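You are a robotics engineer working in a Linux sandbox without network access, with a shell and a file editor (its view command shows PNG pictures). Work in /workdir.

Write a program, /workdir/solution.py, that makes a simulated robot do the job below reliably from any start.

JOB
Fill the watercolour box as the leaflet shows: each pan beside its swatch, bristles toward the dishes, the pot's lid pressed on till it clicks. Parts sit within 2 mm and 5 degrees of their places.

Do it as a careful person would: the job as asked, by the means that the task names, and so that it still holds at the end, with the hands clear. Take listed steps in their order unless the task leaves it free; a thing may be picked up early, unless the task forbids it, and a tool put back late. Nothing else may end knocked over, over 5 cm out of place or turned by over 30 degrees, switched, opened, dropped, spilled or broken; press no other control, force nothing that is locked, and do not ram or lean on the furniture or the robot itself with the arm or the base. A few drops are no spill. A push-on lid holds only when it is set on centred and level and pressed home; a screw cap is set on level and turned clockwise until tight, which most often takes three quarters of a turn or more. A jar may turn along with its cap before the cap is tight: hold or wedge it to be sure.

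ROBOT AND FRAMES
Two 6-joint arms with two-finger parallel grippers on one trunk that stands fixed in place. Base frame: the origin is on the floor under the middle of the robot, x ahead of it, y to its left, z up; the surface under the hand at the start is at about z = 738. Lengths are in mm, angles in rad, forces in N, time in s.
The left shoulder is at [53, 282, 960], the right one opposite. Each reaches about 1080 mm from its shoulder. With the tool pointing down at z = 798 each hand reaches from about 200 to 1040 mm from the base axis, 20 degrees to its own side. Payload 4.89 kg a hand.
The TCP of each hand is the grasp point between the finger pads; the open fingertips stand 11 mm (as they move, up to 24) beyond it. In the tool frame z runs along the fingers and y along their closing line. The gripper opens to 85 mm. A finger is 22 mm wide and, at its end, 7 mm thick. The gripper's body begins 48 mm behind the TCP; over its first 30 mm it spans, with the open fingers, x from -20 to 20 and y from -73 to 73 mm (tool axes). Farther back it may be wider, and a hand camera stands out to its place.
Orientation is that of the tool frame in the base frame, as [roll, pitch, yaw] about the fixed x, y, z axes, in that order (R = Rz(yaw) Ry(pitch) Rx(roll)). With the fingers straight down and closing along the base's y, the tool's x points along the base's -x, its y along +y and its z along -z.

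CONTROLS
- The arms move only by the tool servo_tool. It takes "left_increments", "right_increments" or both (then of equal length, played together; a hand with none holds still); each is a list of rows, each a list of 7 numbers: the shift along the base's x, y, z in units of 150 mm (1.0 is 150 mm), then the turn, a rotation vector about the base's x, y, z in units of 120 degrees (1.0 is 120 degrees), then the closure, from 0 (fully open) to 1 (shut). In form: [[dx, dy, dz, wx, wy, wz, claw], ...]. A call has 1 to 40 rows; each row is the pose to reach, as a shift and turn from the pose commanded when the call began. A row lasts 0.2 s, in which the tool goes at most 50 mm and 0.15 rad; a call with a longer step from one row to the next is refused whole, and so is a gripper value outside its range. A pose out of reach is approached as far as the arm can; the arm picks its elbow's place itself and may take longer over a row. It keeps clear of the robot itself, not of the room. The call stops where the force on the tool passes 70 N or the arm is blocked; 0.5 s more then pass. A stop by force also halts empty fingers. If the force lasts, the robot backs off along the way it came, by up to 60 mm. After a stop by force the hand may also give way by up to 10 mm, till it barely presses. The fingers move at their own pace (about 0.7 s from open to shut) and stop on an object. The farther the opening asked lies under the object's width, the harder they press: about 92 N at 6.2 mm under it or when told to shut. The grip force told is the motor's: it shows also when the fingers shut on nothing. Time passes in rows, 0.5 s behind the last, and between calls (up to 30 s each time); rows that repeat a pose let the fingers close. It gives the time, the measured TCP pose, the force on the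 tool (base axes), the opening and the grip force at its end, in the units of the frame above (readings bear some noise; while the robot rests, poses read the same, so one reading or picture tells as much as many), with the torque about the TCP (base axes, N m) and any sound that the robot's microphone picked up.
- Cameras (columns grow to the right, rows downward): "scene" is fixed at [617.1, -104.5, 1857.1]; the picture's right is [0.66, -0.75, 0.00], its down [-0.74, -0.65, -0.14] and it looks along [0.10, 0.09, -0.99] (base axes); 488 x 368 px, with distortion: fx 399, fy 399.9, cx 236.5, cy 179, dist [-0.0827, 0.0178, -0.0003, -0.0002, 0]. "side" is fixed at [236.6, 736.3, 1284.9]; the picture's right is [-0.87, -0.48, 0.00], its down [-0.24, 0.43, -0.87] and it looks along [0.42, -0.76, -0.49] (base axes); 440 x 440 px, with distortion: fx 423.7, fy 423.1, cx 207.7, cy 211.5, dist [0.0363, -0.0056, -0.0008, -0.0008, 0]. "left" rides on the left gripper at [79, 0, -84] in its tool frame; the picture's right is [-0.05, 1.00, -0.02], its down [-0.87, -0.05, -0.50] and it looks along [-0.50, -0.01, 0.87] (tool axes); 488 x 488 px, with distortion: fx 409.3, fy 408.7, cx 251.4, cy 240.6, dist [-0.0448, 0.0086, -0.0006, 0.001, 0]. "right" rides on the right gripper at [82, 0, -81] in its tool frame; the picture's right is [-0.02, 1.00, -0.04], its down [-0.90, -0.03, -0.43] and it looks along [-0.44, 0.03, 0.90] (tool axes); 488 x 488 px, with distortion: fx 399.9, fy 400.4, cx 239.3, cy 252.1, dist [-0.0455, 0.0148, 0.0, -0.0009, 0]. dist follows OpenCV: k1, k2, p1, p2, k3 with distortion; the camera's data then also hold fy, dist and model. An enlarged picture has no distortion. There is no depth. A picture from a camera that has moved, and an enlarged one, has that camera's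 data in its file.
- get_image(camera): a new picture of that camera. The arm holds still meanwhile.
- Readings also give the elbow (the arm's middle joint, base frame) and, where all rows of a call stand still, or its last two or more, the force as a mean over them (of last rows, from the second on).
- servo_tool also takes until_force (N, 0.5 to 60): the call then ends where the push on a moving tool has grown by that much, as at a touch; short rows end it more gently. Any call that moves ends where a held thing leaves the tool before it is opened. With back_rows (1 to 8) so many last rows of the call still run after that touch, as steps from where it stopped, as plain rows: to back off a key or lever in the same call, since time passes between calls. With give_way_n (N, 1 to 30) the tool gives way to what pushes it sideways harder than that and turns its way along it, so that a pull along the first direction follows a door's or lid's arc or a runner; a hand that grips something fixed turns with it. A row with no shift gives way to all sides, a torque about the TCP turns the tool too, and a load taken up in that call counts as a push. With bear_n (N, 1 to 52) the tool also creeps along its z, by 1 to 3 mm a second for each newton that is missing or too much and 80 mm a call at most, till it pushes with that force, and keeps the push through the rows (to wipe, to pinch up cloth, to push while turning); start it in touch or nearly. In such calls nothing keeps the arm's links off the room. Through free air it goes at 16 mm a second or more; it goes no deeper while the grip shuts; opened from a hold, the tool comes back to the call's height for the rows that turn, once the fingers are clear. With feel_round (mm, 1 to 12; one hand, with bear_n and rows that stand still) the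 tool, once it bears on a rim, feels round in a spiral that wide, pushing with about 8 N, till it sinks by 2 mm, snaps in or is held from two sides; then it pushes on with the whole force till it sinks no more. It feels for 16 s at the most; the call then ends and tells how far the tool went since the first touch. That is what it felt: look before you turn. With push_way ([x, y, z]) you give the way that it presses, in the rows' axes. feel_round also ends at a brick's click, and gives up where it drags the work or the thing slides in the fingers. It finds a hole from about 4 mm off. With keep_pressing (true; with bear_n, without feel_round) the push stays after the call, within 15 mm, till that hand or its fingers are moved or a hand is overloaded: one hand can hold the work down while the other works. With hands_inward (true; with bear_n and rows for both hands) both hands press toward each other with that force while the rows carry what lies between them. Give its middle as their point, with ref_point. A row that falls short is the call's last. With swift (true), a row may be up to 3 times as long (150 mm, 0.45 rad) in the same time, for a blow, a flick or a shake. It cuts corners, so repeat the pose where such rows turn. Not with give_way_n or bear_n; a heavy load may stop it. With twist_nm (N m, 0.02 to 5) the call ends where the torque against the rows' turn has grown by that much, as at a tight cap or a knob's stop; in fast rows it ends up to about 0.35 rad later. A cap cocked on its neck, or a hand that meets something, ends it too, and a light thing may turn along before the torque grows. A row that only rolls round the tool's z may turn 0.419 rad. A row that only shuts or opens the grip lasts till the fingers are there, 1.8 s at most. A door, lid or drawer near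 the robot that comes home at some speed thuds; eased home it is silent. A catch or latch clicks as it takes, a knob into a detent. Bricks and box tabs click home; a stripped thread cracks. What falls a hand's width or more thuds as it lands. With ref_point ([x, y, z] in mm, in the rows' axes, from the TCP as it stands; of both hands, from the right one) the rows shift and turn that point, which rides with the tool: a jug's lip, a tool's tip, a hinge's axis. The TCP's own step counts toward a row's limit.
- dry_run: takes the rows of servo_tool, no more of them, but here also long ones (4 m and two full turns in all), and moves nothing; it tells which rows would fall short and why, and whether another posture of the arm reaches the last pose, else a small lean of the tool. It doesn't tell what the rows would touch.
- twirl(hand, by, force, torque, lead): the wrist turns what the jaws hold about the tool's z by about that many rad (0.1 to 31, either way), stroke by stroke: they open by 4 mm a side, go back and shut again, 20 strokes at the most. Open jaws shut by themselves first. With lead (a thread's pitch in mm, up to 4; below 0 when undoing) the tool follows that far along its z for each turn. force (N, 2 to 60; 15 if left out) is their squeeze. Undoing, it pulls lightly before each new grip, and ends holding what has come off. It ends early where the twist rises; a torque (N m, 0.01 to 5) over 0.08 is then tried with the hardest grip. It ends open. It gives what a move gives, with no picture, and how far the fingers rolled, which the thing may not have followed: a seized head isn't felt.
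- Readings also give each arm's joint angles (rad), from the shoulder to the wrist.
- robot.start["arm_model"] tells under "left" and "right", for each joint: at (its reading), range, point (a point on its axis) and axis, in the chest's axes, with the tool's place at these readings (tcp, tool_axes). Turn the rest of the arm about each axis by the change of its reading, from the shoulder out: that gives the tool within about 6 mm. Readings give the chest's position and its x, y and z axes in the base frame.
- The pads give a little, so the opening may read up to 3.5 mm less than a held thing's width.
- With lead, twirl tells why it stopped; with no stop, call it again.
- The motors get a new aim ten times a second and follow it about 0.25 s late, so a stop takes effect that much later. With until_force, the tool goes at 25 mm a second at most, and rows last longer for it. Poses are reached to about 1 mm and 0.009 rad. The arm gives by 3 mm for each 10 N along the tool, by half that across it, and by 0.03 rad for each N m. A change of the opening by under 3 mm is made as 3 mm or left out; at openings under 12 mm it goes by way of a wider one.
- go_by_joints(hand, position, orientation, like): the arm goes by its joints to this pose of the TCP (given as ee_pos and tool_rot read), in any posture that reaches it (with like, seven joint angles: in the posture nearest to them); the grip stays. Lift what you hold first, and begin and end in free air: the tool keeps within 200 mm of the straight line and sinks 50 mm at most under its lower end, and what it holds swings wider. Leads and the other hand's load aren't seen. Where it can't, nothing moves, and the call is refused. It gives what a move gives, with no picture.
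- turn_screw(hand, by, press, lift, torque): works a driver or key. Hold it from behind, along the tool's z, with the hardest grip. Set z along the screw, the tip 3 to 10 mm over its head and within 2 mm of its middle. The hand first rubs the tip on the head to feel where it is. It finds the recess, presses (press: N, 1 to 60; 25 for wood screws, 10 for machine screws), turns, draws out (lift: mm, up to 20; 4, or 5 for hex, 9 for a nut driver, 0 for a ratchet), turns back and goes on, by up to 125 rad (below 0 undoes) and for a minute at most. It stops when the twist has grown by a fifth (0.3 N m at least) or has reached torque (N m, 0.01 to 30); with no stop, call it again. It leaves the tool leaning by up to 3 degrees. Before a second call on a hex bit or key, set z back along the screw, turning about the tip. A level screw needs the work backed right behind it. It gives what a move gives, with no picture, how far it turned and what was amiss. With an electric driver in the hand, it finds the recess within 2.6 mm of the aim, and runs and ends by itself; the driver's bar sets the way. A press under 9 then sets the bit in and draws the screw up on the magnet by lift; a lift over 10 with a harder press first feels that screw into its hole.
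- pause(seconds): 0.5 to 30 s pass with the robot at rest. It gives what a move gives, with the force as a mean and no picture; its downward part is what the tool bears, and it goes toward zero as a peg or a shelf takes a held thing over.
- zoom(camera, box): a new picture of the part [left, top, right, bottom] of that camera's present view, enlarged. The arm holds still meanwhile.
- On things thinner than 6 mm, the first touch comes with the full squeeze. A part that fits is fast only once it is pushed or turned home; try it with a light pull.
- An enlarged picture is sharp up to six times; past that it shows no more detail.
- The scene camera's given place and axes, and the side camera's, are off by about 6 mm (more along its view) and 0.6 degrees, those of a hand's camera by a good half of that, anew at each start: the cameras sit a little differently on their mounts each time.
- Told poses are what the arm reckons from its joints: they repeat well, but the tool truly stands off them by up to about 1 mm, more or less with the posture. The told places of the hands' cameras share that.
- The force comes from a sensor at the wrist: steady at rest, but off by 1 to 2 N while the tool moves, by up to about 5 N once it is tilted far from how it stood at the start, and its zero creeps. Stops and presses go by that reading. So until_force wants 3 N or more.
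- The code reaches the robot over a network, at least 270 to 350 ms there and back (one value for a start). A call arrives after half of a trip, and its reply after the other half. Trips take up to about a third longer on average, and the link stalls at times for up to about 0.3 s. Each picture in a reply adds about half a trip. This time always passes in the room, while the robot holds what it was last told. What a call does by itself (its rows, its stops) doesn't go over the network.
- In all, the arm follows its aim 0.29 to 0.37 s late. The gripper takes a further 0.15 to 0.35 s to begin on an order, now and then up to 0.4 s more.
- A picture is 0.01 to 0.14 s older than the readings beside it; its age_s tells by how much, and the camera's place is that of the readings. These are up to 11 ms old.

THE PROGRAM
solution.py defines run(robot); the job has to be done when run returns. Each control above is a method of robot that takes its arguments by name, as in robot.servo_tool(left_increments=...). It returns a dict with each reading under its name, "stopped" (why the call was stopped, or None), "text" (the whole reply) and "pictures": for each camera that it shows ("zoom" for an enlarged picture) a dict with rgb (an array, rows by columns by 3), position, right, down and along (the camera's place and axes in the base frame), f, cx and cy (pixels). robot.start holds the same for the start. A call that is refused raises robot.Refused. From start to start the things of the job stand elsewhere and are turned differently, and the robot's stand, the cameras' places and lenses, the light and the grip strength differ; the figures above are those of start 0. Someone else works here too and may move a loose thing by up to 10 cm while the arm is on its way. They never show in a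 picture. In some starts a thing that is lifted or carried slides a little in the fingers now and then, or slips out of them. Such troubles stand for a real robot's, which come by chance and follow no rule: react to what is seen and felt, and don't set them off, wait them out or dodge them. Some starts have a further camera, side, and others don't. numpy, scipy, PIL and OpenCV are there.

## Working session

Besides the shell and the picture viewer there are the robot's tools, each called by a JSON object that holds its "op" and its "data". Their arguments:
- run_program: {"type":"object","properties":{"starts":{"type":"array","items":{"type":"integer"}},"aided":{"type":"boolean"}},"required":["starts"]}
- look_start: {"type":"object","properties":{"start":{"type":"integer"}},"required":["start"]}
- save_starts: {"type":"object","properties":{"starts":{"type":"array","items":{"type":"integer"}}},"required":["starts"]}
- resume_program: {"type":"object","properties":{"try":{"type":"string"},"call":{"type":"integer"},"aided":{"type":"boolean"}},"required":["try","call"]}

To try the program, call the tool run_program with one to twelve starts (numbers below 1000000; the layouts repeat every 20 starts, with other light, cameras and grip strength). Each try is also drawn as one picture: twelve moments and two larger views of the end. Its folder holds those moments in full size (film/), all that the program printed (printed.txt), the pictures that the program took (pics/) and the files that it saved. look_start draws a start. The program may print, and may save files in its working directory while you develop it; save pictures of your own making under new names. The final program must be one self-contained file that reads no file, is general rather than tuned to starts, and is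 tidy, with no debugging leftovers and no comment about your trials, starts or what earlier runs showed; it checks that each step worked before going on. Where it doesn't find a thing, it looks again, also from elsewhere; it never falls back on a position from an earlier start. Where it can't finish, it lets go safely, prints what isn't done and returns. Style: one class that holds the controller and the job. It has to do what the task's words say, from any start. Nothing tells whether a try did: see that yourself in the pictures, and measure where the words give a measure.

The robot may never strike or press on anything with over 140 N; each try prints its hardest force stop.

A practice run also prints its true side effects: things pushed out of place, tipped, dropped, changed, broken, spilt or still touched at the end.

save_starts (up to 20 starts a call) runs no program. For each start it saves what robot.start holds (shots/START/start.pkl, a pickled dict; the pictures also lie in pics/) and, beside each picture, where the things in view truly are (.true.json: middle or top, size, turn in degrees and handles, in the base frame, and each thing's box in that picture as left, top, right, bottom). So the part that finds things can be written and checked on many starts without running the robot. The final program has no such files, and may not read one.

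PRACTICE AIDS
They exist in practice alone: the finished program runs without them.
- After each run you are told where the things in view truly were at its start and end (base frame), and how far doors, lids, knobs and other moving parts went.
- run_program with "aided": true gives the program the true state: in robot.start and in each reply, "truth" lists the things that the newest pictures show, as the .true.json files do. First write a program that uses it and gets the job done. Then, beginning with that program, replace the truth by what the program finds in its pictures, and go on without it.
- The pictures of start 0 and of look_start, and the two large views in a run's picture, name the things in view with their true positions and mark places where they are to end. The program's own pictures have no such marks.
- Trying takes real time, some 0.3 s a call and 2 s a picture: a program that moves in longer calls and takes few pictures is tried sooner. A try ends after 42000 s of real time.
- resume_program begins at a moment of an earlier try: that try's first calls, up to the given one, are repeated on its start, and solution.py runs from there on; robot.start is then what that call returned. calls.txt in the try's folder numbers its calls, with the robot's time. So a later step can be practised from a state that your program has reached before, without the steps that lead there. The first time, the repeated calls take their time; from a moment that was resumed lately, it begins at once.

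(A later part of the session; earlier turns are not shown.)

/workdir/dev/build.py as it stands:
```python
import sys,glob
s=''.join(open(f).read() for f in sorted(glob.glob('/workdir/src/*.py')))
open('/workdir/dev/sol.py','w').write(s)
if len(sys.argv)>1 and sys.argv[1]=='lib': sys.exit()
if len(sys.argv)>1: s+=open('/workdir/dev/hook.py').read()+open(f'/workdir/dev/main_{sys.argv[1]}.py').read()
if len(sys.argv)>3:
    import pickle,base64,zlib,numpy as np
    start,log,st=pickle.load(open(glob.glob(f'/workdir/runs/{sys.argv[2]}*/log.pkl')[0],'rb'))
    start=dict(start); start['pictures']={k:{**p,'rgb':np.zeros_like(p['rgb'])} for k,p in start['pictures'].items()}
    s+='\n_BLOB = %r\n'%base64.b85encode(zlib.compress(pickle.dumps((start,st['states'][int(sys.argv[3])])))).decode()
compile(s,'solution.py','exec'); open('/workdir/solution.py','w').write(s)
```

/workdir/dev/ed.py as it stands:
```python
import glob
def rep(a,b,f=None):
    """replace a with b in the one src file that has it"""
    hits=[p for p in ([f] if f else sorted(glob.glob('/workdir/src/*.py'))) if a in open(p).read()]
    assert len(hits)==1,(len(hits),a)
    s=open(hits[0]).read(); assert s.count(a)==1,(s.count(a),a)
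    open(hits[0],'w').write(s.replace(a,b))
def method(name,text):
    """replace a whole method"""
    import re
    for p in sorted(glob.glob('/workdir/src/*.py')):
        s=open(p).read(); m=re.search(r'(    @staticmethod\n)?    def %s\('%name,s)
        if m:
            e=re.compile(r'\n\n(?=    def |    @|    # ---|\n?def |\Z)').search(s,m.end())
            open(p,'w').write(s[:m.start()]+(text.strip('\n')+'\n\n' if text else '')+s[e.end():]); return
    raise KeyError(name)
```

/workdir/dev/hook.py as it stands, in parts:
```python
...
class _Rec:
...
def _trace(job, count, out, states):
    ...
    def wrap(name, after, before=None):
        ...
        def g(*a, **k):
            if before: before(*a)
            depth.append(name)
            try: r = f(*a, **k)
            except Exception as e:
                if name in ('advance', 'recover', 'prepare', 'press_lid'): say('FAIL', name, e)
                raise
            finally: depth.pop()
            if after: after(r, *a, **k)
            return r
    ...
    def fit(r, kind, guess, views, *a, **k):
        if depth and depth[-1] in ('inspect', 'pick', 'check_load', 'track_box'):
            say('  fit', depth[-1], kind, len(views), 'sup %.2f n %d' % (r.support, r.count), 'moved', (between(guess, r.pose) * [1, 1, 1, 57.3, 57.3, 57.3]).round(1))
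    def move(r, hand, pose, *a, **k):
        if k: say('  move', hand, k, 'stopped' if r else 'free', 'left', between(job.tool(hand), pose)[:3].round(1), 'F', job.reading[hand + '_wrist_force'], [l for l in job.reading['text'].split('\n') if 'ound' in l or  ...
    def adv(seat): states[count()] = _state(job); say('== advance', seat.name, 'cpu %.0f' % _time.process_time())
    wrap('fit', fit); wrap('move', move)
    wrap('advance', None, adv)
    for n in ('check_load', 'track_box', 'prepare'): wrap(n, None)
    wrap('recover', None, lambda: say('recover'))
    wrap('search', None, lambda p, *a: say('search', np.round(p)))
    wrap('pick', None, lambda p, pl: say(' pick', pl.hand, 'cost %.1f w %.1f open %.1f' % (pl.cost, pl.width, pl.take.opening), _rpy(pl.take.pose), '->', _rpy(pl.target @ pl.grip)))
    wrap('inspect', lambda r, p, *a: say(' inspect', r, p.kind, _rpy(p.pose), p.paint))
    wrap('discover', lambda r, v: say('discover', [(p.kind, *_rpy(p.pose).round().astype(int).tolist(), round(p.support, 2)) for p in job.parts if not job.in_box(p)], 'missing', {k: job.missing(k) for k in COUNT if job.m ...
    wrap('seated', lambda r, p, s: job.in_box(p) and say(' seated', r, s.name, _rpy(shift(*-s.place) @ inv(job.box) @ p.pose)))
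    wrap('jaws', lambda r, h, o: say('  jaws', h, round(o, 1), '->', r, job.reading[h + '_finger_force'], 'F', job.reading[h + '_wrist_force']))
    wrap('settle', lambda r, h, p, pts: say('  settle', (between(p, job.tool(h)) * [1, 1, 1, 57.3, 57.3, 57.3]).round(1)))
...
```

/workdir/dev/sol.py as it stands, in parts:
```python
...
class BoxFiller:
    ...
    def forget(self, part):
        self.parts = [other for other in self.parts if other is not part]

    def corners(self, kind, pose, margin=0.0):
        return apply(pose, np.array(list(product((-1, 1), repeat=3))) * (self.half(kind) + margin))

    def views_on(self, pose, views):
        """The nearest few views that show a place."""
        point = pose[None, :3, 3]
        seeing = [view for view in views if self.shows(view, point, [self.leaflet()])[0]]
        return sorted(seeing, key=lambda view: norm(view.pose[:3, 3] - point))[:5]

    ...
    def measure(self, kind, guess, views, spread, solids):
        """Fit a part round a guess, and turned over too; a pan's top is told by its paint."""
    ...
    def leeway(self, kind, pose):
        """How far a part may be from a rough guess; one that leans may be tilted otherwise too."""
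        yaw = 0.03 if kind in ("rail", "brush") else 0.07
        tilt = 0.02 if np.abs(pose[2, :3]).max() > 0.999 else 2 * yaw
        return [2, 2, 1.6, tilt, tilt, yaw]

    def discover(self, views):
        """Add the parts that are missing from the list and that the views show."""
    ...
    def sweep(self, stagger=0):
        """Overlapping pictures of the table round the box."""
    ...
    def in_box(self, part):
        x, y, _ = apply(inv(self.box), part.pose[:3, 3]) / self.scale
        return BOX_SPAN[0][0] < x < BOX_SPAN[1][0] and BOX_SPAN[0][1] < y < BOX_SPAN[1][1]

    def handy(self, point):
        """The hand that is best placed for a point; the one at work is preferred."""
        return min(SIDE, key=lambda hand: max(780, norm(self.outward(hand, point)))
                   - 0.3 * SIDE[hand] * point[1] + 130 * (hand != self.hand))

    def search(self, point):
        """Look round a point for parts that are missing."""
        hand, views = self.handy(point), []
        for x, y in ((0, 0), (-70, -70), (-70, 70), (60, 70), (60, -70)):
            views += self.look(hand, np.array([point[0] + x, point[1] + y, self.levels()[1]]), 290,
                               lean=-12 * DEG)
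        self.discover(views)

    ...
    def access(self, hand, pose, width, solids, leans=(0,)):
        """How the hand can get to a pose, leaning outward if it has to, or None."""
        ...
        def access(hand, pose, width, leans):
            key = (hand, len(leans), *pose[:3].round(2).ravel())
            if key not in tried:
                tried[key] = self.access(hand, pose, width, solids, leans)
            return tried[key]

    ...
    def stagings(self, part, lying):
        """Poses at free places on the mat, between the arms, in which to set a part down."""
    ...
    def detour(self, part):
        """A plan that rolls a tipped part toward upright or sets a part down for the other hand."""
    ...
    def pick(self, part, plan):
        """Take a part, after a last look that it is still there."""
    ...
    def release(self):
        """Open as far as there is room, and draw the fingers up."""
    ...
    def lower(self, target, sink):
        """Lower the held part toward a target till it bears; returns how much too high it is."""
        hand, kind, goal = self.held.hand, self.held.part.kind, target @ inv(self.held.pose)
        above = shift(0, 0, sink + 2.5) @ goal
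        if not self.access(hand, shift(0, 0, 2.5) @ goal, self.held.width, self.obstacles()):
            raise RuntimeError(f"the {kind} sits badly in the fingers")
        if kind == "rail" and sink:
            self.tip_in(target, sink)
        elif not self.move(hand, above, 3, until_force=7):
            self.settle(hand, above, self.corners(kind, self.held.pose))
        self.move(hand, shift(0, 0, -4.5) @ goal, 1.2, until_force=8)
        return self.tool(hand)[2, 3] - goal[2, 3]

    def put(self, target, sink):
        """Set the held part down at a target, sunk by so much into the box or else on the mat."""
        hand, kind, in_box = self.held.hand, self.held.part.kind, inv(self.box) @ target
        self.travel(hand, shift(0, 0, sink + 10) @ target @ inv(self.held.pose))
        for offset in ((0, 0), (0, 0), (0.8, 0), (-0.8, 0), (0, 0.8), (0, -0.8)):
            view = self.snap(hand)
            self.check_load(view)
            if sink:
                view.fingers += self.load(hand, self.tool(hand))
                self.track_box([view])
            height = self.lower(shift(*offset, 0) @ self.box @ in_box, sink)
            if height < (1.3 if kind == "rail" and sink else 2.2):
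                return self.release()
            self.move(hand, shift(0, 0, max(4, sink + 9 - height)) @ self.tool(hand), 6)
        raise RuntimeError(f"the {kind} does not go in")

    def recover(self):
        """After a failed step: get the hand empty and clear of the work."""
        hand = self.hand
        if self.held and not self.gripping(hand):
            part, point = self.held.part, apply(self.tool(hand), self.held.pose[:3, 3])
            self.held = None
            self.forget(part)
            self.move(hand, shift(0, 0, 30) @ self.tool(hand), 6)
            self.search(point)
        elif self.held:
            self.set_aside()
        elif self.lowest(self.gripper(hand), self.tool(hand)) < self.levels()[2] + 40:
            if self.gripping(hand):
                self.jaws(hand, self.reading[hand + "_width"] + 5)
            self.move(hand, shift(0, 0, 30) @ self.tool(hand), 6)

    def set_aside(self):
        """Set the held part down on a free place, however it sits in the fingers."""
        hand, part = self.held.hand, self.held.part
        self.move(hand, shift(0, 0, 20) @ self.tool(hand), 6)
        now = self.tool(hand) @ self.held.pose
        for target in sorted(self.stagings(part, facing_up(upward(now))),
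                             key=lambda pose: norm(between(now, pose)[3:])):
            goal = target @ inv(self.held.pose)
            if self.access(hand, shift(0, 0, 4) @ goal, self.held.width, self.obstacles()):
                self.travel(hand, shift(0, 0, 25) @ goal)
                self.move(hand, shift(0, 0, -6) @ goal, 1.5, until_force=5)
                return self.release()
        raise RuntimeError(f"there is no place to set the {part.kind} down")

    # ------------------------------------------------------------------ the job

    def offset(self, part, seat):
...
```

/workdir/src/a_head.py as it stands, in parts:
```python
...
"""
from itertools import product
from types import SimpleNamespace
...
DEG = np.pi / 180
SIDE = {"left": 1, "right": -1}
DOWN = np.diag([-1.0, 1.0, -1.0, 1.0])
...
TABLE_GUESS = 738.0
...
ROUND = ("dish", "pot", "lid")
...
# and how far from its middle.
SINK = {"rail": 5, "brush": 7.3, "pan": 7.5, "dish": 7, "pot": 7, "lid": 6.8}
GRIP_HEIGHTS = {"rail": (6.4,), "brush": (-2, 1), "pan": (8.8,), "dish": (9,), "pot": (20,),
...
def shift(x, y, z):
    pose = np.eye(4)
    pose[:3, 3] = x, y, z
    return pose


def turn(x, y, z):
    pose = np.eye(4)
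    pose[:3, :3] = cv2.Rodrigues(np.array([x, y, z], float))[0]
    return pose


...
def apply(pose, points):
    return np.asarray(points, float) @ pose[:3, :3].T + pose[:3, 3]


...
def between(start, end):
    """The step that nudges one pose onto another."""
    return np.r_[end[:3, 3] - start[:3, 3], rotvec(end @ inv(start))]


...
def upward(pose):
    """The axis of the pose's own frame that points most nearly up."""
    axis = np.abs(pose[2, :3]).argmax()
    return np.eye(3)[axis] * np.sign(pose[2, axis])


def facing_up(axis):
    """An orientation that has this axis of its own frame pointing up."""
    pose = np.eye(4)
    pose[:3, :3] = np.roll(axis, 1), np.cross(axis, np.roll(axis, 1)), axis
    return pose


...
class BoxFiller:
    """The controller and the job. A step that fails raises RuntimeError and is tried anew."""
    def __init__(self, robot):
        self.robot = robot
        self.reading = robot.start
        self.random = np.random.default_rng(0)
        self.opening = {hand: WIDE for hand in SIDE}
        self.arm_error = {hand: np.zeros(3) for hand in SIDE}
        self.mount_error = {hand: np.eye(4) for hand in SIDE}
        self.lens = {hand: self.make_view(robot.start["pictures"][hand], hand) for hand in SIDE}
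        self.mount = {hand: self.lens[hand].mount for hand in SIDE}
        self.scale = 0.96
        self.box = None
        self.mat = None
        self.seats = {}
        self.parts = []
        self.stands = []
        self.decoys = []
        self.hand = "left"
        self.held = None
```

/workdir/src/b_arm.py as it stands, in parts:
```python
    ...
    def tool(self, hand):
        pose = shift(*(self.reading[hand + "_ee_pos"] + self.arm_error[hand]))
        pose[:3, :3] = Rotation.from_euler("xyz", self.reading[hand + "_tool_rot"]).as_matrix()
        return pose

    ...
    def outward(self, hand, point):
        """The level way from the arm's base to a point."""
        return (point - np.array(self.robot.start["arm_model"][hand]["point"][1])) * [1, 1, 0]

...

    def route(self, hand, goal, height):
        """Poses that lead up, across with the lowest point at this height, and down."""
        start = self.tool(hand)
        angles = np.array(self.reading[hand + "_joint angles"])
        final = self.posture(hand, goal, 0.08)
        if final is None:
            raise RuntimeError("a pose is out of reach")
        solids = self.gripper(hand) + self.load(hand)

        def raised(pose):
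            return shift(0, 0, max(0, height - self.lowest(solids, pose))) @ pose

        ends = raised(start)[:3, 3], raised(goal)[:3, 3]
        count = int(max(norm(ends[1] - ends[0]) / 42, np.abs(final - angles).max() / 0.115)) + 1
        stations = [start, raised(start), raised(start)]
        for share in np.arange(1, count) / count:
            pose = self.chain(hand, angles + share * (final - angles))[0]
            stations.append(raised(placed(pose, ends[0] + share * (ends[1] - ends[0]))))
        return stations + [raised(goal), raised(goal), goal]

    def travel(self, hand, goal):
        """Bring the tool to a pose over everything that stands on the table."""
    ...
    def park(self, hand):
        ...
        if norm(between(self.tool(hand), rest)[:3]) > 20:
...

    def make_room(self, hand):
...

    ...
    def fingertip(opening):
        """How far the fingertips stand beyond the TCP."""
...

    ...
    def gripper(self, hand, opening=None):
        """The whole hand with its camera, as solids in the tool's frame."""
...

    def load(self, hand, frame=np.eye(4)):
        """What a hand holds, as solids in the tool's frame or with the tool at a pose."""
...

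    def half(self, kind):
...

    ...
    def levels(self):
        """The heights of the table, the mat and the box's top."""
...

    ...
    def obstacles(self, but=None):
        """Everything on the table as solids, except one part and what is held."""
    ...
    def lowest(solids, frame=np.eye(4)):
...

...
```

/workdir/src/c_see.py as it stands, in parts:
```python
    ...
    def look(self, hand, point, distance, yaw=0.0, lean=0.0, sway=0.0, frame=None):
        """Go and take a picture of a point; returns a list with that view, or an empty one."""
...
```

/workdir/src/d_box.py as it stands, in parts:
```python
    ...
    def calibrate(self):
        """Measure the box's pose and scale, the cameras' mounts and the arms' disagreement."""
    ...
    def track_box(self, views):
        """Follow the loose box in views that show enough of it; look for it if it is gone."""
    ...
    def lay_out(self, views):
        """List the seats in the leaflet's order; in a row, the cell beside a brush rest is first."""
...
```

```bash
cd /workdir && grep -v "fit check_load\|fit inspect" runs/011_start1/trace.txt | sed "s/{'until_force': \([0-9]*\)}/\1/" | cut -c1-330 | awk 'NR<=22 || /@@|seated|track_box|FAIL|inspect|stopped/ || NR>135'
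```

```text
#5 t=210  inspect True rail [837.8 186.8 752.5   0.1  -0.6 166.8] None
#5 t=210  pick left cost 1.8 w 38.6 open 47.6 [ 836.5  180.2  774.8  179.4   -0.1 -103.2] -> [745.1 -53.  787.7 180.    0.   88.7]
#7 t=214   fit pick rail 1 sup 0.85 n 184 moved [-0.2 -0.1 -0.1 -0.  -0.   0.1]
#8 t=218   move left 7 free left [ 0.3 -0.1  0.3] F [0.6, -0.7, 0.7] []
#8 t=218   settle [-0.3  0.1 -0.3  0.2  0.1 -0.1]
#9 t=220   jaws left 33.6 -> 38.9 37.2 F [0.5, -1.0, 0.3]
#12 t=228   fit track_box box 1 sup 0.73 n 61 moved [ 0.5  0.5 -0.   0.   0.  -0. ]
#13 t=231   move left 8 free left [ 0.3 -0.2 -0.5] F [0.4, 0.0, -0.8] []
#14 t=233   move left 8 free left [-0.3  0.   0.1] F [0.4, -0.6, -0.3] []
#15 t=234   move left 8 free left [ 0.  -0.4  0.6] F [1.2, 0.0, -1.1] []
#16 t=236   move left 8 free left [ 0.  -0.5 -0.9] F [0.1, 1.0, -0.9] []
#17 t=238   move left 8 stopped left [-0.1  1.2 -4.1] F [0.7, -0.3, 0.2] []
@@ near rail (0, 0) -0.4 [790.8 -60.3 763.5   0.    0.   -1.3]
#19 t=240   fit track_box box 1 sup 0.83 n 61 moved [-1.1 -0.7 -0.   0.   0.   0.1]
#20 t=243   move left 8 free left [-0.3 -0.  -0.4] F [0.3, -0.3, -0.7] []
#21 t=245   move left 8 free left [ 0.8 -0.1  0.1] F [0.1, -0.6, -1.1] []
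#22 t=246   move left 8 free left [-0.2 -0.2 -0.3] F [0.2, -0.1, -1.5] []
#23 t=248   move left 8 free left [-0.4 -0.4  0.2] F [0.5, -0.5, -0.4] []
#24 t=251   move left 8 stopped left [ 0.1  0.4 -3.9] F [0.3, -0.3, 1.0] []
@@ near rail (1.2, 1.2) -0.6 [789.7 -61.  763.5   0.    0.   -1.3]
#26 t=252   fit track_box box 1 sup 0.81 n 62 moved [ 0.1  0.  -0.   0.   0.   0. ]
#27 t=255   move left 8 free left [ 0.4 -0.2  0.2] F [0.3, -0.1, -0.6] []
#31 t=263   move left 8 stopped left [ 0.3  1.  -3.9] F [0.3, -0.5, 0.9] []
@@ near rail (-1.2, -1.2) -0.6 [789.8 -61.  763.5   0.    0.   -1.3]
#33 t=264   fit track_box box 1 sup 0.70 n 62 moved [-2.3 -1.6 -0.   0.   0.   0.1]
@@ near rail (1.2, -1.2) -0.7 [787.5 -62.6 763.5   0.    0.   -1.2]
#40 t=276   fit track_box box 1 sup 0.85 n 91 moved [ 0.1 -1.9 -0.   0.   0.  -0.1]
#45 t=286   move left 8 stopped left [ 0.6  0.4 -4.1] F [0.7, -0.3, 1.0] []
@@ near rail (-1.2, 1.2) -0.4 [787.6 -64.5 763.5   0.    0.   -1.3]
#47 t=287   fit track_box box 1 sup 0.72 n 60 moved [-2.4  0.2 -0.   0.   0.  -0.1]
#52 t=298   move left 8 stopped left [ 0.9  0.5 -3.9] F [0.8, 0.4, 0.3] []
@@ near rail (0, 0) -0.6 [785.2 -64.3 763.5   0.    0.   -1.4]
#55 t=301   fit track_box box 1 sup 0.79 n 62 moved [-0.9 -0.5 -0.   0.   0.  -0. ]
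#60 t=312   move left 8 stopped left [ 0.4  1.1 -3.9] F [0.2, -0.7, 1.4] []
#66 t=324   fit track_box box 2 sup 0.71 n 632 moved [-1.8 -0.7 -0.1  0.   0.  -0.2]
#66 t=324  inspect True rail [737.9 -64.8 764.5  -0.1  -0.4  -1.7] None
#66 t=324  seated True near rail [ 0.7 -0.5 -0.9 -0.1 -0.4 -0.1]
#71 t=336  inspect True pan [ 851.5 -418.4  754.5    0.7   -0.3    7.4] [0.97 0.47 0.73]
#79 t=352   fit track_box box 1 sup 0.83 n 152 moved [-0.3 -0.2 -0.   0.   0.  -0. ]
#82 t=359   move right 8 stopped left [ 0.4  0.1 -5.4] F [-0.6, 0.8, 0.9] []
@@ near pan 4 (0, 0) 0.9 [782.2 -65.8 763.5   0.    0.   -1.6]
#84 t=361   fit track_box box 1 sup 0.83 n 150 moved [ 0.4  0.2 -0.   0.   0.  -0. ]
#87 t=368   move right 8 stopped left [ 0.6  0.2 -5.4] F [-0.2, 0.3, 0.7] []
@@ near pan 4 (0, 1) 0.9 [782.7 -65.6 763.5   0.    0.   -1.6]
#89 t=369   fit track_box box 1 sup 0.83 n 152 moved [-0.  -0.3 -0.   0.   0.  -0. ]
#91 t=374   move right 8 stopped left [ -0.3  -0.  -11.9] F [-0.2, 0.6, 0.2] []
@@ near pan 4 (0, -1) 7.4 [782.6 -65.9 763.5   0.    0.   -1.7]
#93 t=375   fit track_box box 1 sup 0.83 n 148 moved [ 0.1  0.  -0.   0.   0.  -0. ]
#95 t=380   move right 8 stopped left [ -0.3  -0.1 -11.7] F [0.0, 0.5, 0.5] []
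@@ near pan 4 (1, 0) 7.2 [782.8 -65.9 763.5   0.    0.   -1.7]
#97 t=381   fit track_box box 1 sup 0.84 n 151 moved [-0.1  0.3 -0.   0.   0.   0. ]
#99 t=387   move right 8 stopped left [-0.1 -0.3 -5.4] F [-0.3, 0.2, 0.8] []
@@ near pan 4 (-1, 0) 0.9 [782.7 -65.6 763.5   0.    0.   -1.7]
#102 t=391   fit track_box box 1 sup 0.84 n 152 moved [ 0.3 -0.1 -0.   0.   0.   0. ]
#104 t=396   move right 8 stopped left [ 0.7 -0.1 -5.3] F [-0.6, 0.0, 1.1] []
#110 t=406   fit track_box box 2 sup 0.68 n 693 moved [ 0.3 -0.5  0.   0.   0.   0. ]
#110 t=406  inspect True pan [738.3 -79.  773.7   0.6   0.2  -1.4] [0.98 0.54 0.76]
#110 t=406  seated True near pan 4 [ 0.7 -0.5  0.5  0.6  0.2  0.3]
#115 t=418  inspect True pot [686.3 223.2 765.8  -0.2  -0.1  -0. ] None
#123 t=439   fit track_box box 1 sup 0.89 n 28 moved [-0.7 -0.8 -0.   0.   0.  -0.1]
#125 t=445   move right 8 stopped left [ 0.2  0.2 -3.8] F [-1.1, -1.2, 0.8] []
#131 t=455   fit track_box box 2 sup 0.83 n 165 moved [-0.3 -0.8  0.   0.   0.  -0.1]
#131 t=455  inspect True pot [ 830.3 -204.9  776.7    0.1    0.1  -31.4] None
#131 t=455  seated True pot [  0.2   0.6  -0.7   0.1   0.1 -29.7]
#135 t=462  inspect True lid [641.6  88.2 751.3   0.1   0.5  -0. ] None
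#142 t=476   fit track_box box 1 sup 0.84 n 51 moved [-0.4  0.  -0.   0.   0.  -0.1]
#150 t=492   fit track_box box 2 sup 0.80 n 186 moved [ 0.4 -0.5  0.   0.   0.   0.2]
#150 t=492  inspect True lid [ 830.6 -204.9  796.8   -0.3    0.7  -16.5] None
#150 t=492  seated True lid [  0.3   1.   -0.6  -0.3   0.7 -14.9]
#152 t=499   move right 4 stopped left [ -0.5   0.1 -30.3] F [-0.9, 0.0, 1.3] []
@@ press 4 [ 0.5 -0.1  0.3] [-0.9, 0.0, 1.3] topped in row 16 (right hand): the force on the tool changed by as much as was asked; the commanded pose now lies on the row's line, as far along as the tool got ['stopped', 'text', 't', 'chest position', 'chest axes', 'pictures']
#153 t=502   move right 12 stopped left [ -0.4  -0.2 -30.3] F [-1.0, -0.4, 2.4] []
@@ press 12 [0.4 0.2 0.3] [-1.0, -0.4, 2.4] topped in row 10 (right hand): the force on the tool changed by as much as was asked; the commanded pose now lies on the row's line, as far along as the tool got ['stopped', 'text', 't', 'chest position', 'chest axes', 'pictures']
#154 t=506   move right 22 stopped left [ -0.7  -0.1 -30.1] F [-0.6, -0.5, 4.3] []
@@ press 22 [0.7 0.1 0.1] [-0.6, -0.5, 4.3] 1.0]]
stopped in row 15 (right hand): the force on the tool changed by as much as was asked; the commanded pose now lies on the row's line, as far along as the tool got ['stopped', 'text', 't', 'chest position', 'chest axes', 'pictures']
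#155 t=511   move right 32 stopped left [ -1.    0.1 -30.1] F [-1.5, -0.8, 5.1] []
@@ press 32 [ 1.  -0.1  0.1] [-1.5, -0.8, 5.1] 1.0]]
stopped in row 22 (right hand): the force on the tool changed by as much as was asked; the commanded pose now lies on the row's line, as far along as the tool got ['stopped', 'text', 't', 'chest position', 'chest axes', 'pictures']
#156 t=518   move right 44 stopped left [ -0.9   0.  -28.7] F [-1.2, -1.1, 5.8] ['heard: snap']
@@ press 44 [ 0.9 -0.  -1.3] [-1.2, -1.1, 5.8] 1.0]]
heard: snap
stopped in row 29 (right hand): the force on the tool changed by as much as was asked; the commanded pose now lies on the row's line, as far along as the tool got ['stopped', 'text', 't', 'chest position', 'chest axes', 'heard', 'pictures']
#157 t=524   move right 56 free left [ -0.5   0.1 -27.6] F [-5.8, -2.6, 54.3] []
@@ press 56 [ 0.5 -0.1 -2.4] [-5.8, -2.6, 54.3] .0003, 1.0]] ['stopped', 'text', 't', 'chest position', 'chest axes', 'pictures']
#163 t=532   fit track_box box 2 sup 0.82 n 187 moved [ 0.3  0.6  0.   0.   0.  -0. ]
#163 t=532  inspect True lid [ 830.  -205.4  795.1   -0.4    0.6  -16.5] None
#163 t=532  seated False lid [ -0.5  -0.1  -2.3  -0.4   0.6 -14.9]
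```

```bash
cd /workdir && grep "seated" runs/009_start1/trace.txt | cut -c1-120; cat > src/h_job.py <<'EOF'
    # ------------------------------------------------------------------ the job

    def offset(self, part, seat):
        """How far a part's middle is from its place in a seat, in the box's axes."""
        return apply(inv(self.box), part.pose[:3, 3]) - seat.place

    def targets(self, seat):
        """The poses in which a part fills a seat, allowing for the play of its rail or pot."""
        play = self.offset(seat.base.part, seat.base) * [0.5, 0.5, 0] if seat.base else 0
        step = 15 if seat.kind in ROUND else 360 if seat.kind == "brush" else 180
        return [self.box @ shift(*(seat.place + play)) @ turn(0, 0, yaw * DEG)
                for yaw in range(0, 360, step)]

    def seated(self, part, seat):
        """Whether the part's measured pose is that of the seat, with no end standing proud."""
        offset = self.offset(part, seat)
        proud = abs(offset[2]) + np.abs(part.pose[2, :2]) @ self.half(part.kind)[:2]
        angle = (np.arccos(np.clip(part.pose[2, 2], -1, 1)) if seat.kind in ROUND
                 else min(norm(between(part.pose, target)[3:]) for target in self.targets(seat)))
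        return norm(offset[:2]) < (1.3 if seat.kind == "brush" else 1.8) and proud < 2.7 and angle < 4 * DEG

    def unfilled(self):
        return [seat for seat in self.seats.values() if seat.part is None]

    def loose(self):
        used = [id(seat.part) for seat in self.seats.values()]
        return [part for part in self.parts if id(part) not in used]

    @staticmethod
    def match(seats, parts):
        """The pans among the parts, under the names of the cells whose swatches suit them best."""
        cells = [seat for seat in seats if seat.kind == "pan"]
        pans = [part for part in parts if part.kind == "pan"]
        costs = [[0.2 if pan.paint is None else norm(pan.paint - cell.colour) for pan in pans]
                 for cell in cells]
        return {cells[i].name: pans[j] for i, j in zip(*linear_sum_assignment(np.square(costs)))}

    def choose(self, seat):
        """The loose part that belongs in a seat, or None if it has not been found."""
        if seat.kind == "pan":
            return self.match(self.unfilled(), self.loose()).get(seat.name)
        return min((part for part in self.loose() if part.kind == seat.kind), default=None,
                   key=lambda part: norm(self.offset(part, seat)))

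    def deliver(self, part, seat):
        """Put a part in its seat; without a seat or a way to it, set it down on the mat."""
        direct = seat and upward(part.pose)[2] > 0 and self.plan(part, self.targets(seat))
        plan = direct or self.detour(part)
        self.pick(part, plan)
        self.put(plan.target, SINK[part.kind] * self.scale if direct else 0)

    def press_lid(self, lid):
        """Press on the lid's middle with the fingertips, ever harder; returns whether it clicked."""
        top = apply(lid.pose, self.half("lid") * [0, 0, 1])
        pose = shift(*top) @ DOWN @ shift(0, 0, -self.fingertip(15))
        hand = min(SIDE, key=lambda name: norm(self.outward(name, top)))
        way = self.access(hand, shift(0, 0, 8) @ pose, 6, self.obstacles(), (0, 3, 6))
        if not way:
            raise RuntimeError("the lid cannot be reached")
        self.make_room(hand)
        self.opening[hand] = way.opening
        self.travel(hand, way.pose)
        for force in (20, 35, 48, 60):
            if not self.clicked:
                self.move(hand, shift(0, 0, -48) @ way.pose, 1.25, until_force=force)
                self.listen()
        self.move(hand, way.pose, 3)
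        return self.clicked

    def advance(self, seat):
        """Do the next thing that a seat needs; returns whether it is filled."""
        chosen = self.choose(seat)
        strays = [part for part in self.loose() if part is not chosen and self.in_box(part)]
        part = max(strays, default=chosen, key=lambda stray: stray.pose[2, 3])
        if part is None:
            self.discover(self.sweep(self.random.uniform(-40, 40)))
            self.decoys.clear()
        elif not self.inspect(part):
            self.forget(part)
            self.decoys.append(part.pose[:3, 3])
            self.search(part.pose[:3, 3])
        elif strays:
            self.deliver(part, None)
        elif self.choose(seat) is part:
            if not self.seated(part, seat):
                self.deliver(part, seat)
            elif seat.kind != "lid" or self.clicked:
                seat.part = part
            elif not self.press_lid(part):
                self.deliver(part, seat)
        return seat.part is not None

    def review(self):
        """Look the full box over and take up again each seat whose part is not right."""
        hand, views = self.handy(self.box[:3, 3]), []
        for y, sway in product((-120, -40, 40), (-20, 20)):
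            views += self.look(hand, apply(self.box, [0, y, 10]), 220, lean=-12 * DEG, sway=sway * DEG)
        self.track_box(views)
        bases = {seat.base.name for seat in self.seats.values() if seat.base}
        seats = [seat for seat in self.seats.values() if seat.name not in bases]
        right = [self.recognise(seat.part, self.views_on(seat.part.pose, views), 0.4)
                 and self.seated(seat.part, seat) for seat in seats]
        pans = self.match(seats, self.parts)
        for seat, good in zip(seats, right):
            if not good or pans.get(seat.name, seat.part) is not seat.part:
                print(f"{seat.name}: to be looked at again")
                seat.part = None
        return True

    def prepare(self):
        self.withdraw()
        self.lay_out(self.calibrate())
        self.discover(self.sweep())
        return True

    def withdraw(self):
        self.recover()
        for hand in sorted(SIDE, key=lambda name: name != self.hand):
            self.park(hand)
        return True

    def attempt(self, name, step, tries):
        """Repeat a step till it tells that it is done, recovering after each failure."""
        action = step
        for _ in range(tries):
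            try:
                if action():
                    return True
                action = step
            except (RuntimeError, ValueError, self.robot.Refused) as trouble:
                print(f"{name}: {trouble}")
                action = self.recover
        return False

    def fill(self):
        """Fill the empty seats in their order; returns False at one that cannot be filled."""
        return all(self.attempt(seat.name, partial(self.advance, seat), 24)
                   for seat in self.unfilled())

    def run(self):
        going = self.attempt("survey", self.prepare, 5)
        for _ in range(3):
            if going and self.unfilled():
                going = self.fill() and self.attempt("review", self.review, 5)
        undone = [seat.name for seat in self.unfilled()] if self.seats else ["the whole box"]
        if not self.attempt("withdrawal", self.withdraw, 5):
            undone.append("clearing the hands")
        print("Not done: " + ", ".join(undone) if undone else "The box is filled.")


def run(robot):
    BoxFiller(robot).run()
EOF
cat > /tmp/e.py <<'EOF'
import sys; sys.path.insert(0,'/workdir/dev')
from ed import *
rep('from itertools import product','from functools import partial\nfrom itertools import product')
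rep('''        self.held = None

    # ---''' if False else '''        self.hand = "left"
        self.held = None
''','''        self.hand = "left"
        self.held = None
        self.clicked = False
''')
rep('''        self.move(hand, shift(0, 0, -4.5) @ goal, 1.2, until_force=8)
''','''        self.move(hand, shift(0, 0, -4.5) @ goal, 1.2, until_force=8)
        if kind == "lid":
            self.listen()
''')
rep('''    def route(self''','''    def listen(self):
        """Note whether the lid was heard to take during the last move."""
        heard = str(self.reading.get("heard"))
        self.clicked = self.clicked or "snap" in heard or "click" in heard

    def route(self''')
rep('if kind == "rail" and sink else 2.2)','if kind == "rail" and sink else 3)')
method('inspect','''
    def recognise(self, part, views, support):
        """Measure a part anew; returns whether this share of its edges is about where it was."""
        found = self.measure(part.kind, part.pose, views, self.leeway(part.kind, part.pose),
                             self.obstacles(but=part))
        if found.support > support:
            part.pose, part.paint = found.pose, found.paint
        return found.support > support

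    def inspect(self, part):
        """Measure a part from close by; returns whether it is still about where it was."""
        point, long = part.pose[:3, 3], part.kind in ("rail", "brush")
        hand, views = self.handy(point), []
        for yaw, lean, sway in ((0, 0, 20), (0, 0, -20), (60, 0, -10), (-60, 0, 10), (0, -15, 0)):
            views += self.look(hand, point, 240 if long else 175, yaw * DEG, lean * DEG, sway * DEG,
                               self.corners(part.kind, part.pose, 8) if long else None)
            if len(views) < 2:
                continue
            if self.in_box(part):
                self.track_box(views)
            if self.recognise(part, views, 0.55 if len(views) == 2 else 0.42):
                return True
        return False
''')
rep('''        elif self.lowest(self.gripper(hand), self.tool(hand)) < self.levels()[2] + 40:''','''        elif self.lowest(self.gripper(hand), self.tool(hand)) < TABLE_GUESS + 70:''')
method('set_aside','''
    def set_aside(self):
        """Set the held part down on a free place if there is a way to one, else where it is."""
        hand, part = self.held.hand, self.held.part
        self.move(hand, shift(0, 0, 20) @ self.tool(hand), 6)
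        now = self.tool(hand) @ self.held.pose
        for target in sorted(self.stagings(part, facing_up(upward(now))),
                             key=lambda pose: norm(between(now, pose)[3:])):
            goal = target @ inv(self.held.pose)
            if self.access(hand, shift(0, 0, 4) @ goal, self.held.width, self.obstacles()):
                self.travel(hand, shift(0, 0, 25) @ goal)
                break
        drop = self.lowest(self.load(hand, self.tool(hand))) - self.levels()[0] + 5
        self.move(hand, shift(0, 0, -drop) @ self.tool(hand), 1.5, until_force=5)
        self.release()
''')
EOF
python /tmp/e.py; cat > dev/main_full.py <<'EOF'
def _main(j):
    j.run()
EOF
sed -i "s/('inspect', 'pick', 'check_load', 'track_box')/('inspect', 'review', 'pick', 'check_load', 'track_box')/; s/for n in ('check_load', 'track_box', 'prepare')/for n in ('check_load', 'track_box', 'prepare', 'review')/; s/('advance', 'recover', 'prepare', 'press_lid')/('advance', 'recover', 'prepare', 'review')/" dev/hook.py; python dev/build.py full
```

```text
#152 t=297  seated True far rail [-0.5 -0.6  2.8  0.   0.5  0. ]
#259 t=482  seated True near rail [-0.4  0.1  2.8  0.  -0.3  0.2]
#284 t=533  seated True far brush [ 0.1  0.1 -0.1  0.2 -0.2  0.3]
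#490 t=915  seated True middle dish [-0.2 -0.4  1.1  0.2 -0.1 15. ]
#527 t=982  seated True pot [ -1.2  -0.    0.4   0.    0.  -30.1]
#552 t=1026  seated True lid [  0.1  -0.2   1.6   0.    0.8 -15. ]
```

```bash
cd /workdir && sed -i 's/"pot": 7, "lid": 6.8}/"pot": 7.3, "lid": 8}/' src/a_head.py && python dev/build.py full
```

```text
(no output)
```

{"op": "run_program", "data": {"starts": [1,5,10]}}

```text
start 1: the program ran to its end; ended at 761 s after 345 calls; force stops 0; side effects: none; picture: runs/012_start1/film.png
truly, at the start (base frame, mm): pan rail middle [952.0, 240.0, 753.0], turned -110.0 degrees; pan rail middle [838.0, 187.0, 753.0], turned 77.0 degrees; blue paint pan middle [801.0, -310.0, 754.0], turned 134.0 degrees; red paint pan middle [656.0, -227.0, 754.0], turned -39.0 degrees; black paint pan middle [718.0, -423.0, 754.0], turned -48.0 degrees; beige paint pan middle [709.0, -522.0, 744.0], turned 105.0 degrees; yellow paint pan middle [680.0, -317.0, 754.0], turned 118.0 degrees; teal paint pan middle [654.0, -385.0, 754.0], turned -16.0 degrees; pink paint pan middle [852.0, -418.0, 754.0], turned -83.0 degrees; brown paint pan middle [740.0, -455.0, 754.0], turned 42.0 degrees; green paint pan middle [754.0, -270.0, 754.0], turned 149.0 degrees; grey paint pan middle [741.0, -336.0, 754.0], turned 89.0 degrees; orange paint pan middle [819.0, -471.0, 754.0], turned -16.0 degrees; purple paint pan middle [801.0, -364.0, 754.0], turned 19.0 degrees; paint dish middle [881.0, -318.0, 756.0], turned -8.0 degrees; paint dish middle [916.0, -418.0, 756.0], turned -175.0 degrees
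truly, at the end (base frame, mm): pan rail middle [744.0, -61.0, 766.0], turned 88.0 degrees; pan rail middle [836.0, -63.0, 766.0], turned -92.0 degrees; blue paint pan middle [801.0, -310.0, 754.0], turned 134.0 degrees; red paint pan middle [656.0, -227.0, 754.0], turned -39.0 degrees; black paint pan middle [718.0, -423.0, 754.0], turned -48.0 degrees; beige paint pan middle [709.0, -522.0, 744.0], turned 105.0 degrees; yellow paint pan middle [680.0, -317.0, 754.0], turned 118.0 degrees; teal paint pan middle [654.0, -385.0, 754.0], turned -16.0 degrees; pink paint pan middle [852.0, -418.0, 754.0], turned -83.0 degrees; brown paint pan middle [740.0, -455.0, 754.0], turned 42.0 degrees; green paint pan middle [754.0, -270.0, 754.0], turned 149.0 degrees; grey paint pan middle [741.0, -336.0, 754.0], turned 89.0 degrees; orange paint pan middle [819.0, -470.0, 754.0], turned -16.0 degrees; purple paint pan middle [801.0, -364.0, 754.0], turned 19.0 degrees; paint dish middle [881.0, -318.0, 756.0], turned -8.0 degrees; paint dish middle [916.0, -418.0, 756.0], turned -175.0 degrees
box at [790.3 -60.8 763.5], turned -1.41 deg, scale 0.9648, scatter 0.23 mm
near brush: the fingers met something on their way to the brush
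near brush: the fingers met something on their way to the brush
near brush: the fingers met something on their way to the brush
near brush: the fingers met something on their way to the brush
near brush: the fingers met something on their way to the brush
near brush: the fingers met something on their way to the brush
near brush: the fingers met something on their way to the brush
near brush: the fingers met something on their way to the brush
near brush: the fingers met something on their way to the brush
near brush: the fingers met something on their way to the brush
near brush: the fingers met something on their way to the brush
Not done: near brush, far pan 4, far pan 1, far pan 2, far pan 3, far pan 5, far pan 6, near pan 4, near pan 1, near pan 2, near pan 3, near pan 5, near pan 6, middle dish, near dish, pot, lid
cpu 88 calls 345 t 760.8

start 5: the program ran to its end; ended at 1228 s after 621 calls; force stops 0; side effects: none; picture: runs/012_start5/film.png
truly, at the start (base frame, mm): pan rail middle [971.0, 283.0, 748.0], turned -39.0 degrees; pan rail middle [852.0, 250.0, 748.0], turned 83.0 degrees; blue paint pan middle [613.0, -175.0, 739.0], turned 168.0 degrees; red paint pan middle [788.0, -254.0, 749.0], turned -93.0 degrees; black paint pan middle [659.0, 202.0, 749.0], turned 71.0 degrees; beige paint pan middle [578.0, -435.0, 739.0], turned 5.0 degrees; yellow paint pan middle [797.0, -360.0, 749.0], turned 162.0 degrees; teal paint pan middle [728.0, -294.0, 749.0], turned 62.0 degrees; pink paint pan middle [791.0, -305.0, 749.0], turned 44.0 degrees; brown paint pan middle [622.0, -265.0, 749.0], turned 78.0 degrees; green paint pan middle [724.0, -355.0, 749.0], turned 135.0 degrees; grey paint pan middle [748.0, -253.0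, 749.0], turned 1.0 degrees; orange paint pan middle [723.0, -406.0, 749.0], turned 67.0 degrees; purple paint pan middle [781.0, -447.0, 749.0], turned 80.0 degrees; paint dish middle [918.0, -256.0, 751.0], turned -135.0 degrees; paint dish middle [852.0, -322.0, 751.0], turned -171.0 degrees
truly, at the end (base frame, mm): pan rail middle [752.0, -17.0, 761.0], turned -94.0 degrees; pan rail middle [845.0, -24.0, 761.0], turned -94.0 degrees; blue paint pan middle [846.0, -10.0, 769.0], turned -94.0 degrees; red paint pan middle [753.0, -2.0, 769.0], turned -95.0 degrees; black paint pan middle [840.0, -92.0, 769.0], turned 86.0 degrees; beige paint pan middle [747.0, -85.0, 769.0], turned 86.0 degrees; yellow paint pan middle [758.0, 52.0, 769.0], turned 86.0 degrees; teal paint pan middle [848.0, 18.0, 769.0], turned 85.0 degrees; pink paint pan middle [751.0, -31.0, 769.0], turned 85.0 degrees; brown paint pan middle [845.0, -38.0, 769.0], turned 86.0 degrees; green paint pan middle [850.0, 45.0, 769.0], turned 86.0 degrees; grey paint pan middle [842.0, -65.0, 769.0], turned 85.0 degrees; orange paint pan middle [756.0, 25.0, 769.0], turned 85.0 degrees; purple paint pan middle [749.0, -58.0, 769.0], turned -95.0 degrees; paint dish middle [788.0, -161.0, 762.0], turned -125.0 degrees; paint dish middle [736.0, -157.0, 762.0], turned -161.0 degrees
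box at [799.5 -18.4 758.5], turned -4.75 deg, scale 0.9896, scatter 0.25 mm
near rail: the rail slipped out of the fingers
far pan 1: the pan slipped out of the fingers
The box is filled.
cpu 96 calls 621 t 1227.6

start 10: the program ran to its end; ended at 1254 s after 616 calls; force stops 0; side effects: none; picture: runs/012_start10/film.png
truly, at the start (base frame, mm): pan rail middle [945.0, 324.0, 745.0], turned 151.0 degrees; pan rail middle [796.0, 389.0, 747.0], turned -61.0 degrees; blue paint pan middle [774.0, -397.0, 748.0], turned -58.0 degrees; red paint pan middle [628.0, -248.0, 738.0], turned 6.0 degrees; black paint pan middle [617.0, -331.0, 740.0], turned 179.0 degrees; beige paint pan middle [633.0, -389.0, 744.0], turned 123.0 degrees; yellow paint pan middle [806.0, -319.0, 748.0], turned 143.0 degrees; teal paint pan middle [775.0, -194.0, 748.0], turned -157.0 degrees; pink paint pan middle [832.0, -275.0, 748.0], turned 62.0 degrees; brown paint pan middle [746.0, -324.0, 748.0], turned -4.0 degrees; green paint pan middle [879.0, -380.0, 748.0], turned 99.0 degrees; grey paint pan middle [744.0, -269.0, 748.0], turned -175.0 degrees; orange paint pan middle [654.0, -117.0, 748.0], turned -54.0 degrees; purple paint pan middle [837.0, -193.0, 748.0], turned -35.0 degrees; paint dish middle [922.0, -118.0, 750.0], turned -8.0 degrees; paint dish middle [903.0, -315.0, 750.0], turned -15.0 degrees
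truly, at the end (base frame, mm): pan rail middle [828.0, 38.0, 760.0], turned 93.0 degrees; pan rail middle [735.0, 32.0, 760.0], turned -87.0 degrees; blue paint pan middle [828.0, 52.0, 768.0], turned 93.0 degrees; red paint pan middle [734.0, 46.0, 768.0], turned 93.0 degrees; black paint pan middle [832.0, -31.0, 768.0], turned -87.0 degrees; beige paint pan middle [739.0, -37.0, 768.0], turned -87.0 degrees; yellow paint pan middle [731.0, 102.0, 768.0], turned 93.0 degrees; teal paint pan middle [826.0, 80.0, 768.0], turned -87.0 degrees; pink paint pan middle [736.0, 19.0, 768.0], turned 93.0 degrees; brown paint pan middle [829.0, 25.0, 768.0], turned 93.0 degrees; green paint pan middle [825.0, 108.0, 768.0], turned 93.0 degrees; grey paint pan middle [830.0, -4.0, 768.0], turned -87.0 degrees; orange paint pan middle [733.0, 74.0, 768.0], turned 93.0 degrees; purple paint pan middle [737.0, -9.0, 768.0], turned 93.0 degrees; paint dish middle [790.0, -106.0, 761.0], turned -5.0 degrees; paint dish middle [737.0, -109.0, 761.0], turned 3.0 degrees
box at [781.6  36.2 758.4], turned 3.33 deg, scale 0.9941, scatter 0.25 mm
pot: the pot slipped out of the fingers
The box is filled.
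cpu 79 calls 616 t 1253.9
```

View /workdir/runs/012_start5/film.png

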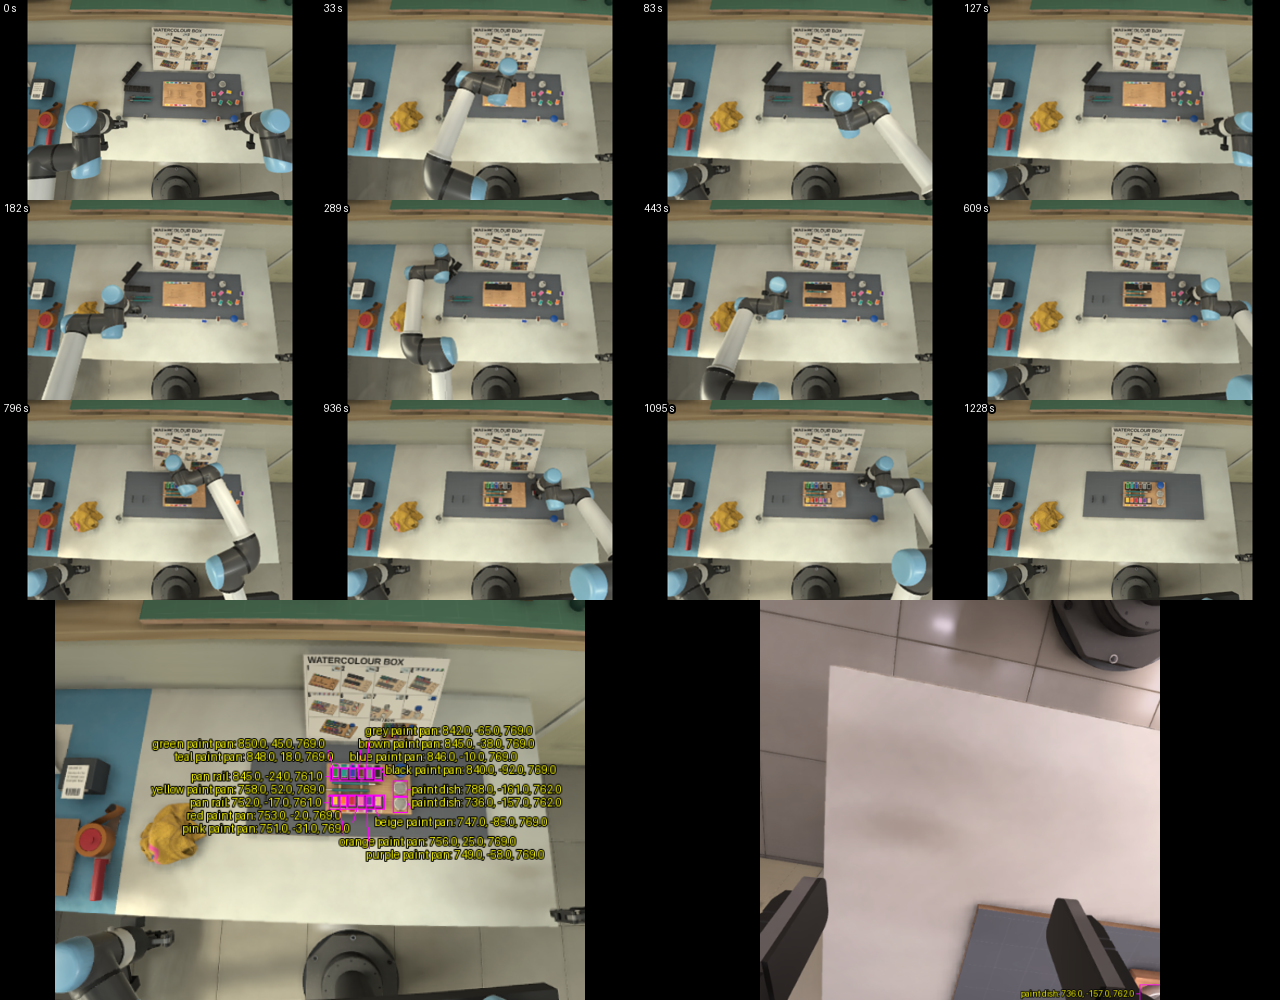

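```bash
cd /workdir
sed "s/{'until_force': \([0-9]*\)}/\1/" runs/012_start1/trace.txt | awk '/advance far brush/{p=1} p' | grep -v "fit check_load" | cut -c1-200 | head -40; ls runs/012_start1/film | head -20
```

```text
#165 t=339 == advance far brush cpu 61
#169 t=346   fit inspect brush 2 sup 0.74 n 272 moved [-0.2  0.2  0.8 -0.   0.   0.1]
#169 t=346  inspect True brush [769.7 177.5 759.1   1.5  -0.  178.5] None
#169 t=346  pick left cost 2.8 w 9.6 open 15.6 [768.9 145.3 780.5 180.   -1.5 -91.5] -> [801.7 -28.7 797.6 180.    0.   88.7]
#171 t=351   fit pick brush 1 sup 0.83 n 81 moved [-0.1  0.   0.  -0.  -0.   0. ]
#172 t=355   move left 7 free left [0.4 0.2 0.4] F [0.0, -0.9, 0.1] []
#172 t=355   settle [-0.4 -0.2 -0.4  0.2 -0.1  0.4]
#173 t=356   jaws left 4.6 -> 9.6 33.5 F [0.5, -0.9, 0.0]
#176 t=365   fit track_box box 1 sup 0.80 n 165 moved [ 0.7  0.5 -0.1  0.   0.   0. ]
#177 t=368   move left 7 free left [-0.3  0.4 -0.1] F [0.4, -0.3, 0.0] []
#177 t=368   settle [ 0.3 -0.4  0.1  0.1 -0.   0.1]
#178 t=371   move left 8 free left [ 0.4  0.1 -4. ] F [-1.5, 0.6, 7.2] []
#179 t=373   jaws left 18.6 -> 18.5 0.1 F [0.3, -0.7, -0.1]
#180 t=376 == advance far brush cpu 62
#184 t=384   fit track_box box 2 sup 0.63 n 344 moved [-0.5 -0.9 -0.   0.   0.   0. ]
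#184 t=384   fit inspect brush 2 sup 0.74 n 254 moved [ 0.3  0.7 -0.2  0.2 -0.   0.2]
#184 t=384  inspect True brush [801.2 -61.2 776.3   0.1  -0.   -1. ] None
#184 t=384  seated True far brush [-0.   0.6 -0.7  0.1 -0.   0.3]
#184 t=384 == advance near brush cpu 62
#188 t=390   fit inspect brush 2 sup 0.36 n 272 moved [ 1.  -0.7  1.2  0.3 -0.  -0.5]
#190 t=394   fit inspect brush 3 sup 0.36 n 408 moved [ 1.2 -0.7  0.6  0.4 -0.  -0.2]
#192 t=400   fit inspect brush 4 sup 0.33 n 544 moved [ 1.2 -0.8  0.5  0.5 -0.  -0.3]
#194 t=403   fit inspect brush 5 sup 0.32 n 680 moved [ 1.3 -0.7  0.7  0.6 -0.  -0.2]
#194 t=403  inspect False brush [746.5 177.8 758.7   1.2  -0.  178.6] None
#194 t=403 search [747. 178. 759.]
#204 t=417 discover [('pan', 801, -363, 752, -1, -2, 110, 0.63), ('pan', 740, -455, 752, 0, 0, 132, 0.64), ('pan', 801, -309, 752, 1, -2, 45, 0.58), ('pan', 680, -316, 752, 1, -1, 28, 0.58), ('pan', 8
#204 t=417 == advance near brush cpu 69
#208 t=429   fit track_box box 2 sup 0.76 n 482 moved [-0.2  0.6 -0.1  0.   0.   0. ]
#208 t=429   fit inspect pan 2 sup 0.20 n 274 moved [-4.  -1.   1.  -0.4 -0.1  0. ]
#210 t=433   fit track_box box 3 sup 0.76 n 642 moved [ 0.  -0.  -0.1  0.   0.  -0. ]
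#210 t=433   fit inspect pan 3 sup 0.16 n 378 moved [-3.9 -1.1  0.8 -0.4 -0.   0.1]
#212 t=439   fit track_box box 4 sup 0.75 n 903 moved [ 0.   0.1 -0.1  0.   0.   0. ]
#212 t=439   fit inspect pan 4 sup 0.19 n 497 moved [-4.4 -0.9  1.5 -0.1  0.  -0.1]
#214 t=443   fit track_box box 5 sup 0.76 n 1148 moved [ 0.  -0.  -0.2  0.   0.   0. ]
#214 t=443   fit inspect pan 5 sup 0.19 n 601 moved [-4.5 -0.9  1.4 -0.1 -0.  -0.1]
#214 t=443  inspect False pan [752.2 -10.1 781.2  -0.1  -0.6 178.5] [0.84 0.87 0.93]
#214 t=443 search [752. -10. 781.]
#224 t=456 discover [('pan', 801, -363, 752, -1, -2, 110, 0.63), ('pan', 740, -455, 752, 0, 0, 132, 0.64), ('pan', 801, -309, 752, 1, -2, 45, 0.58), ('pan', 680, -316, 752, 1, -1, 28, 0.58), ('pan', 8
#224 t=456 == advance near brush cpu 76
#228 t=469   fit track_box box 2 sup 0.75 n 398 moved [-0.8 -0.4 -0.1  0.   0.  -0. ]
00_0s.png
01_17s.png
02_45s.png
03_96s.png
04_123s.png
05_157s.png
06_200s.png
07_282s.png
08_355s.png
09_507s.png
10_634s.png
11_761s.png
```

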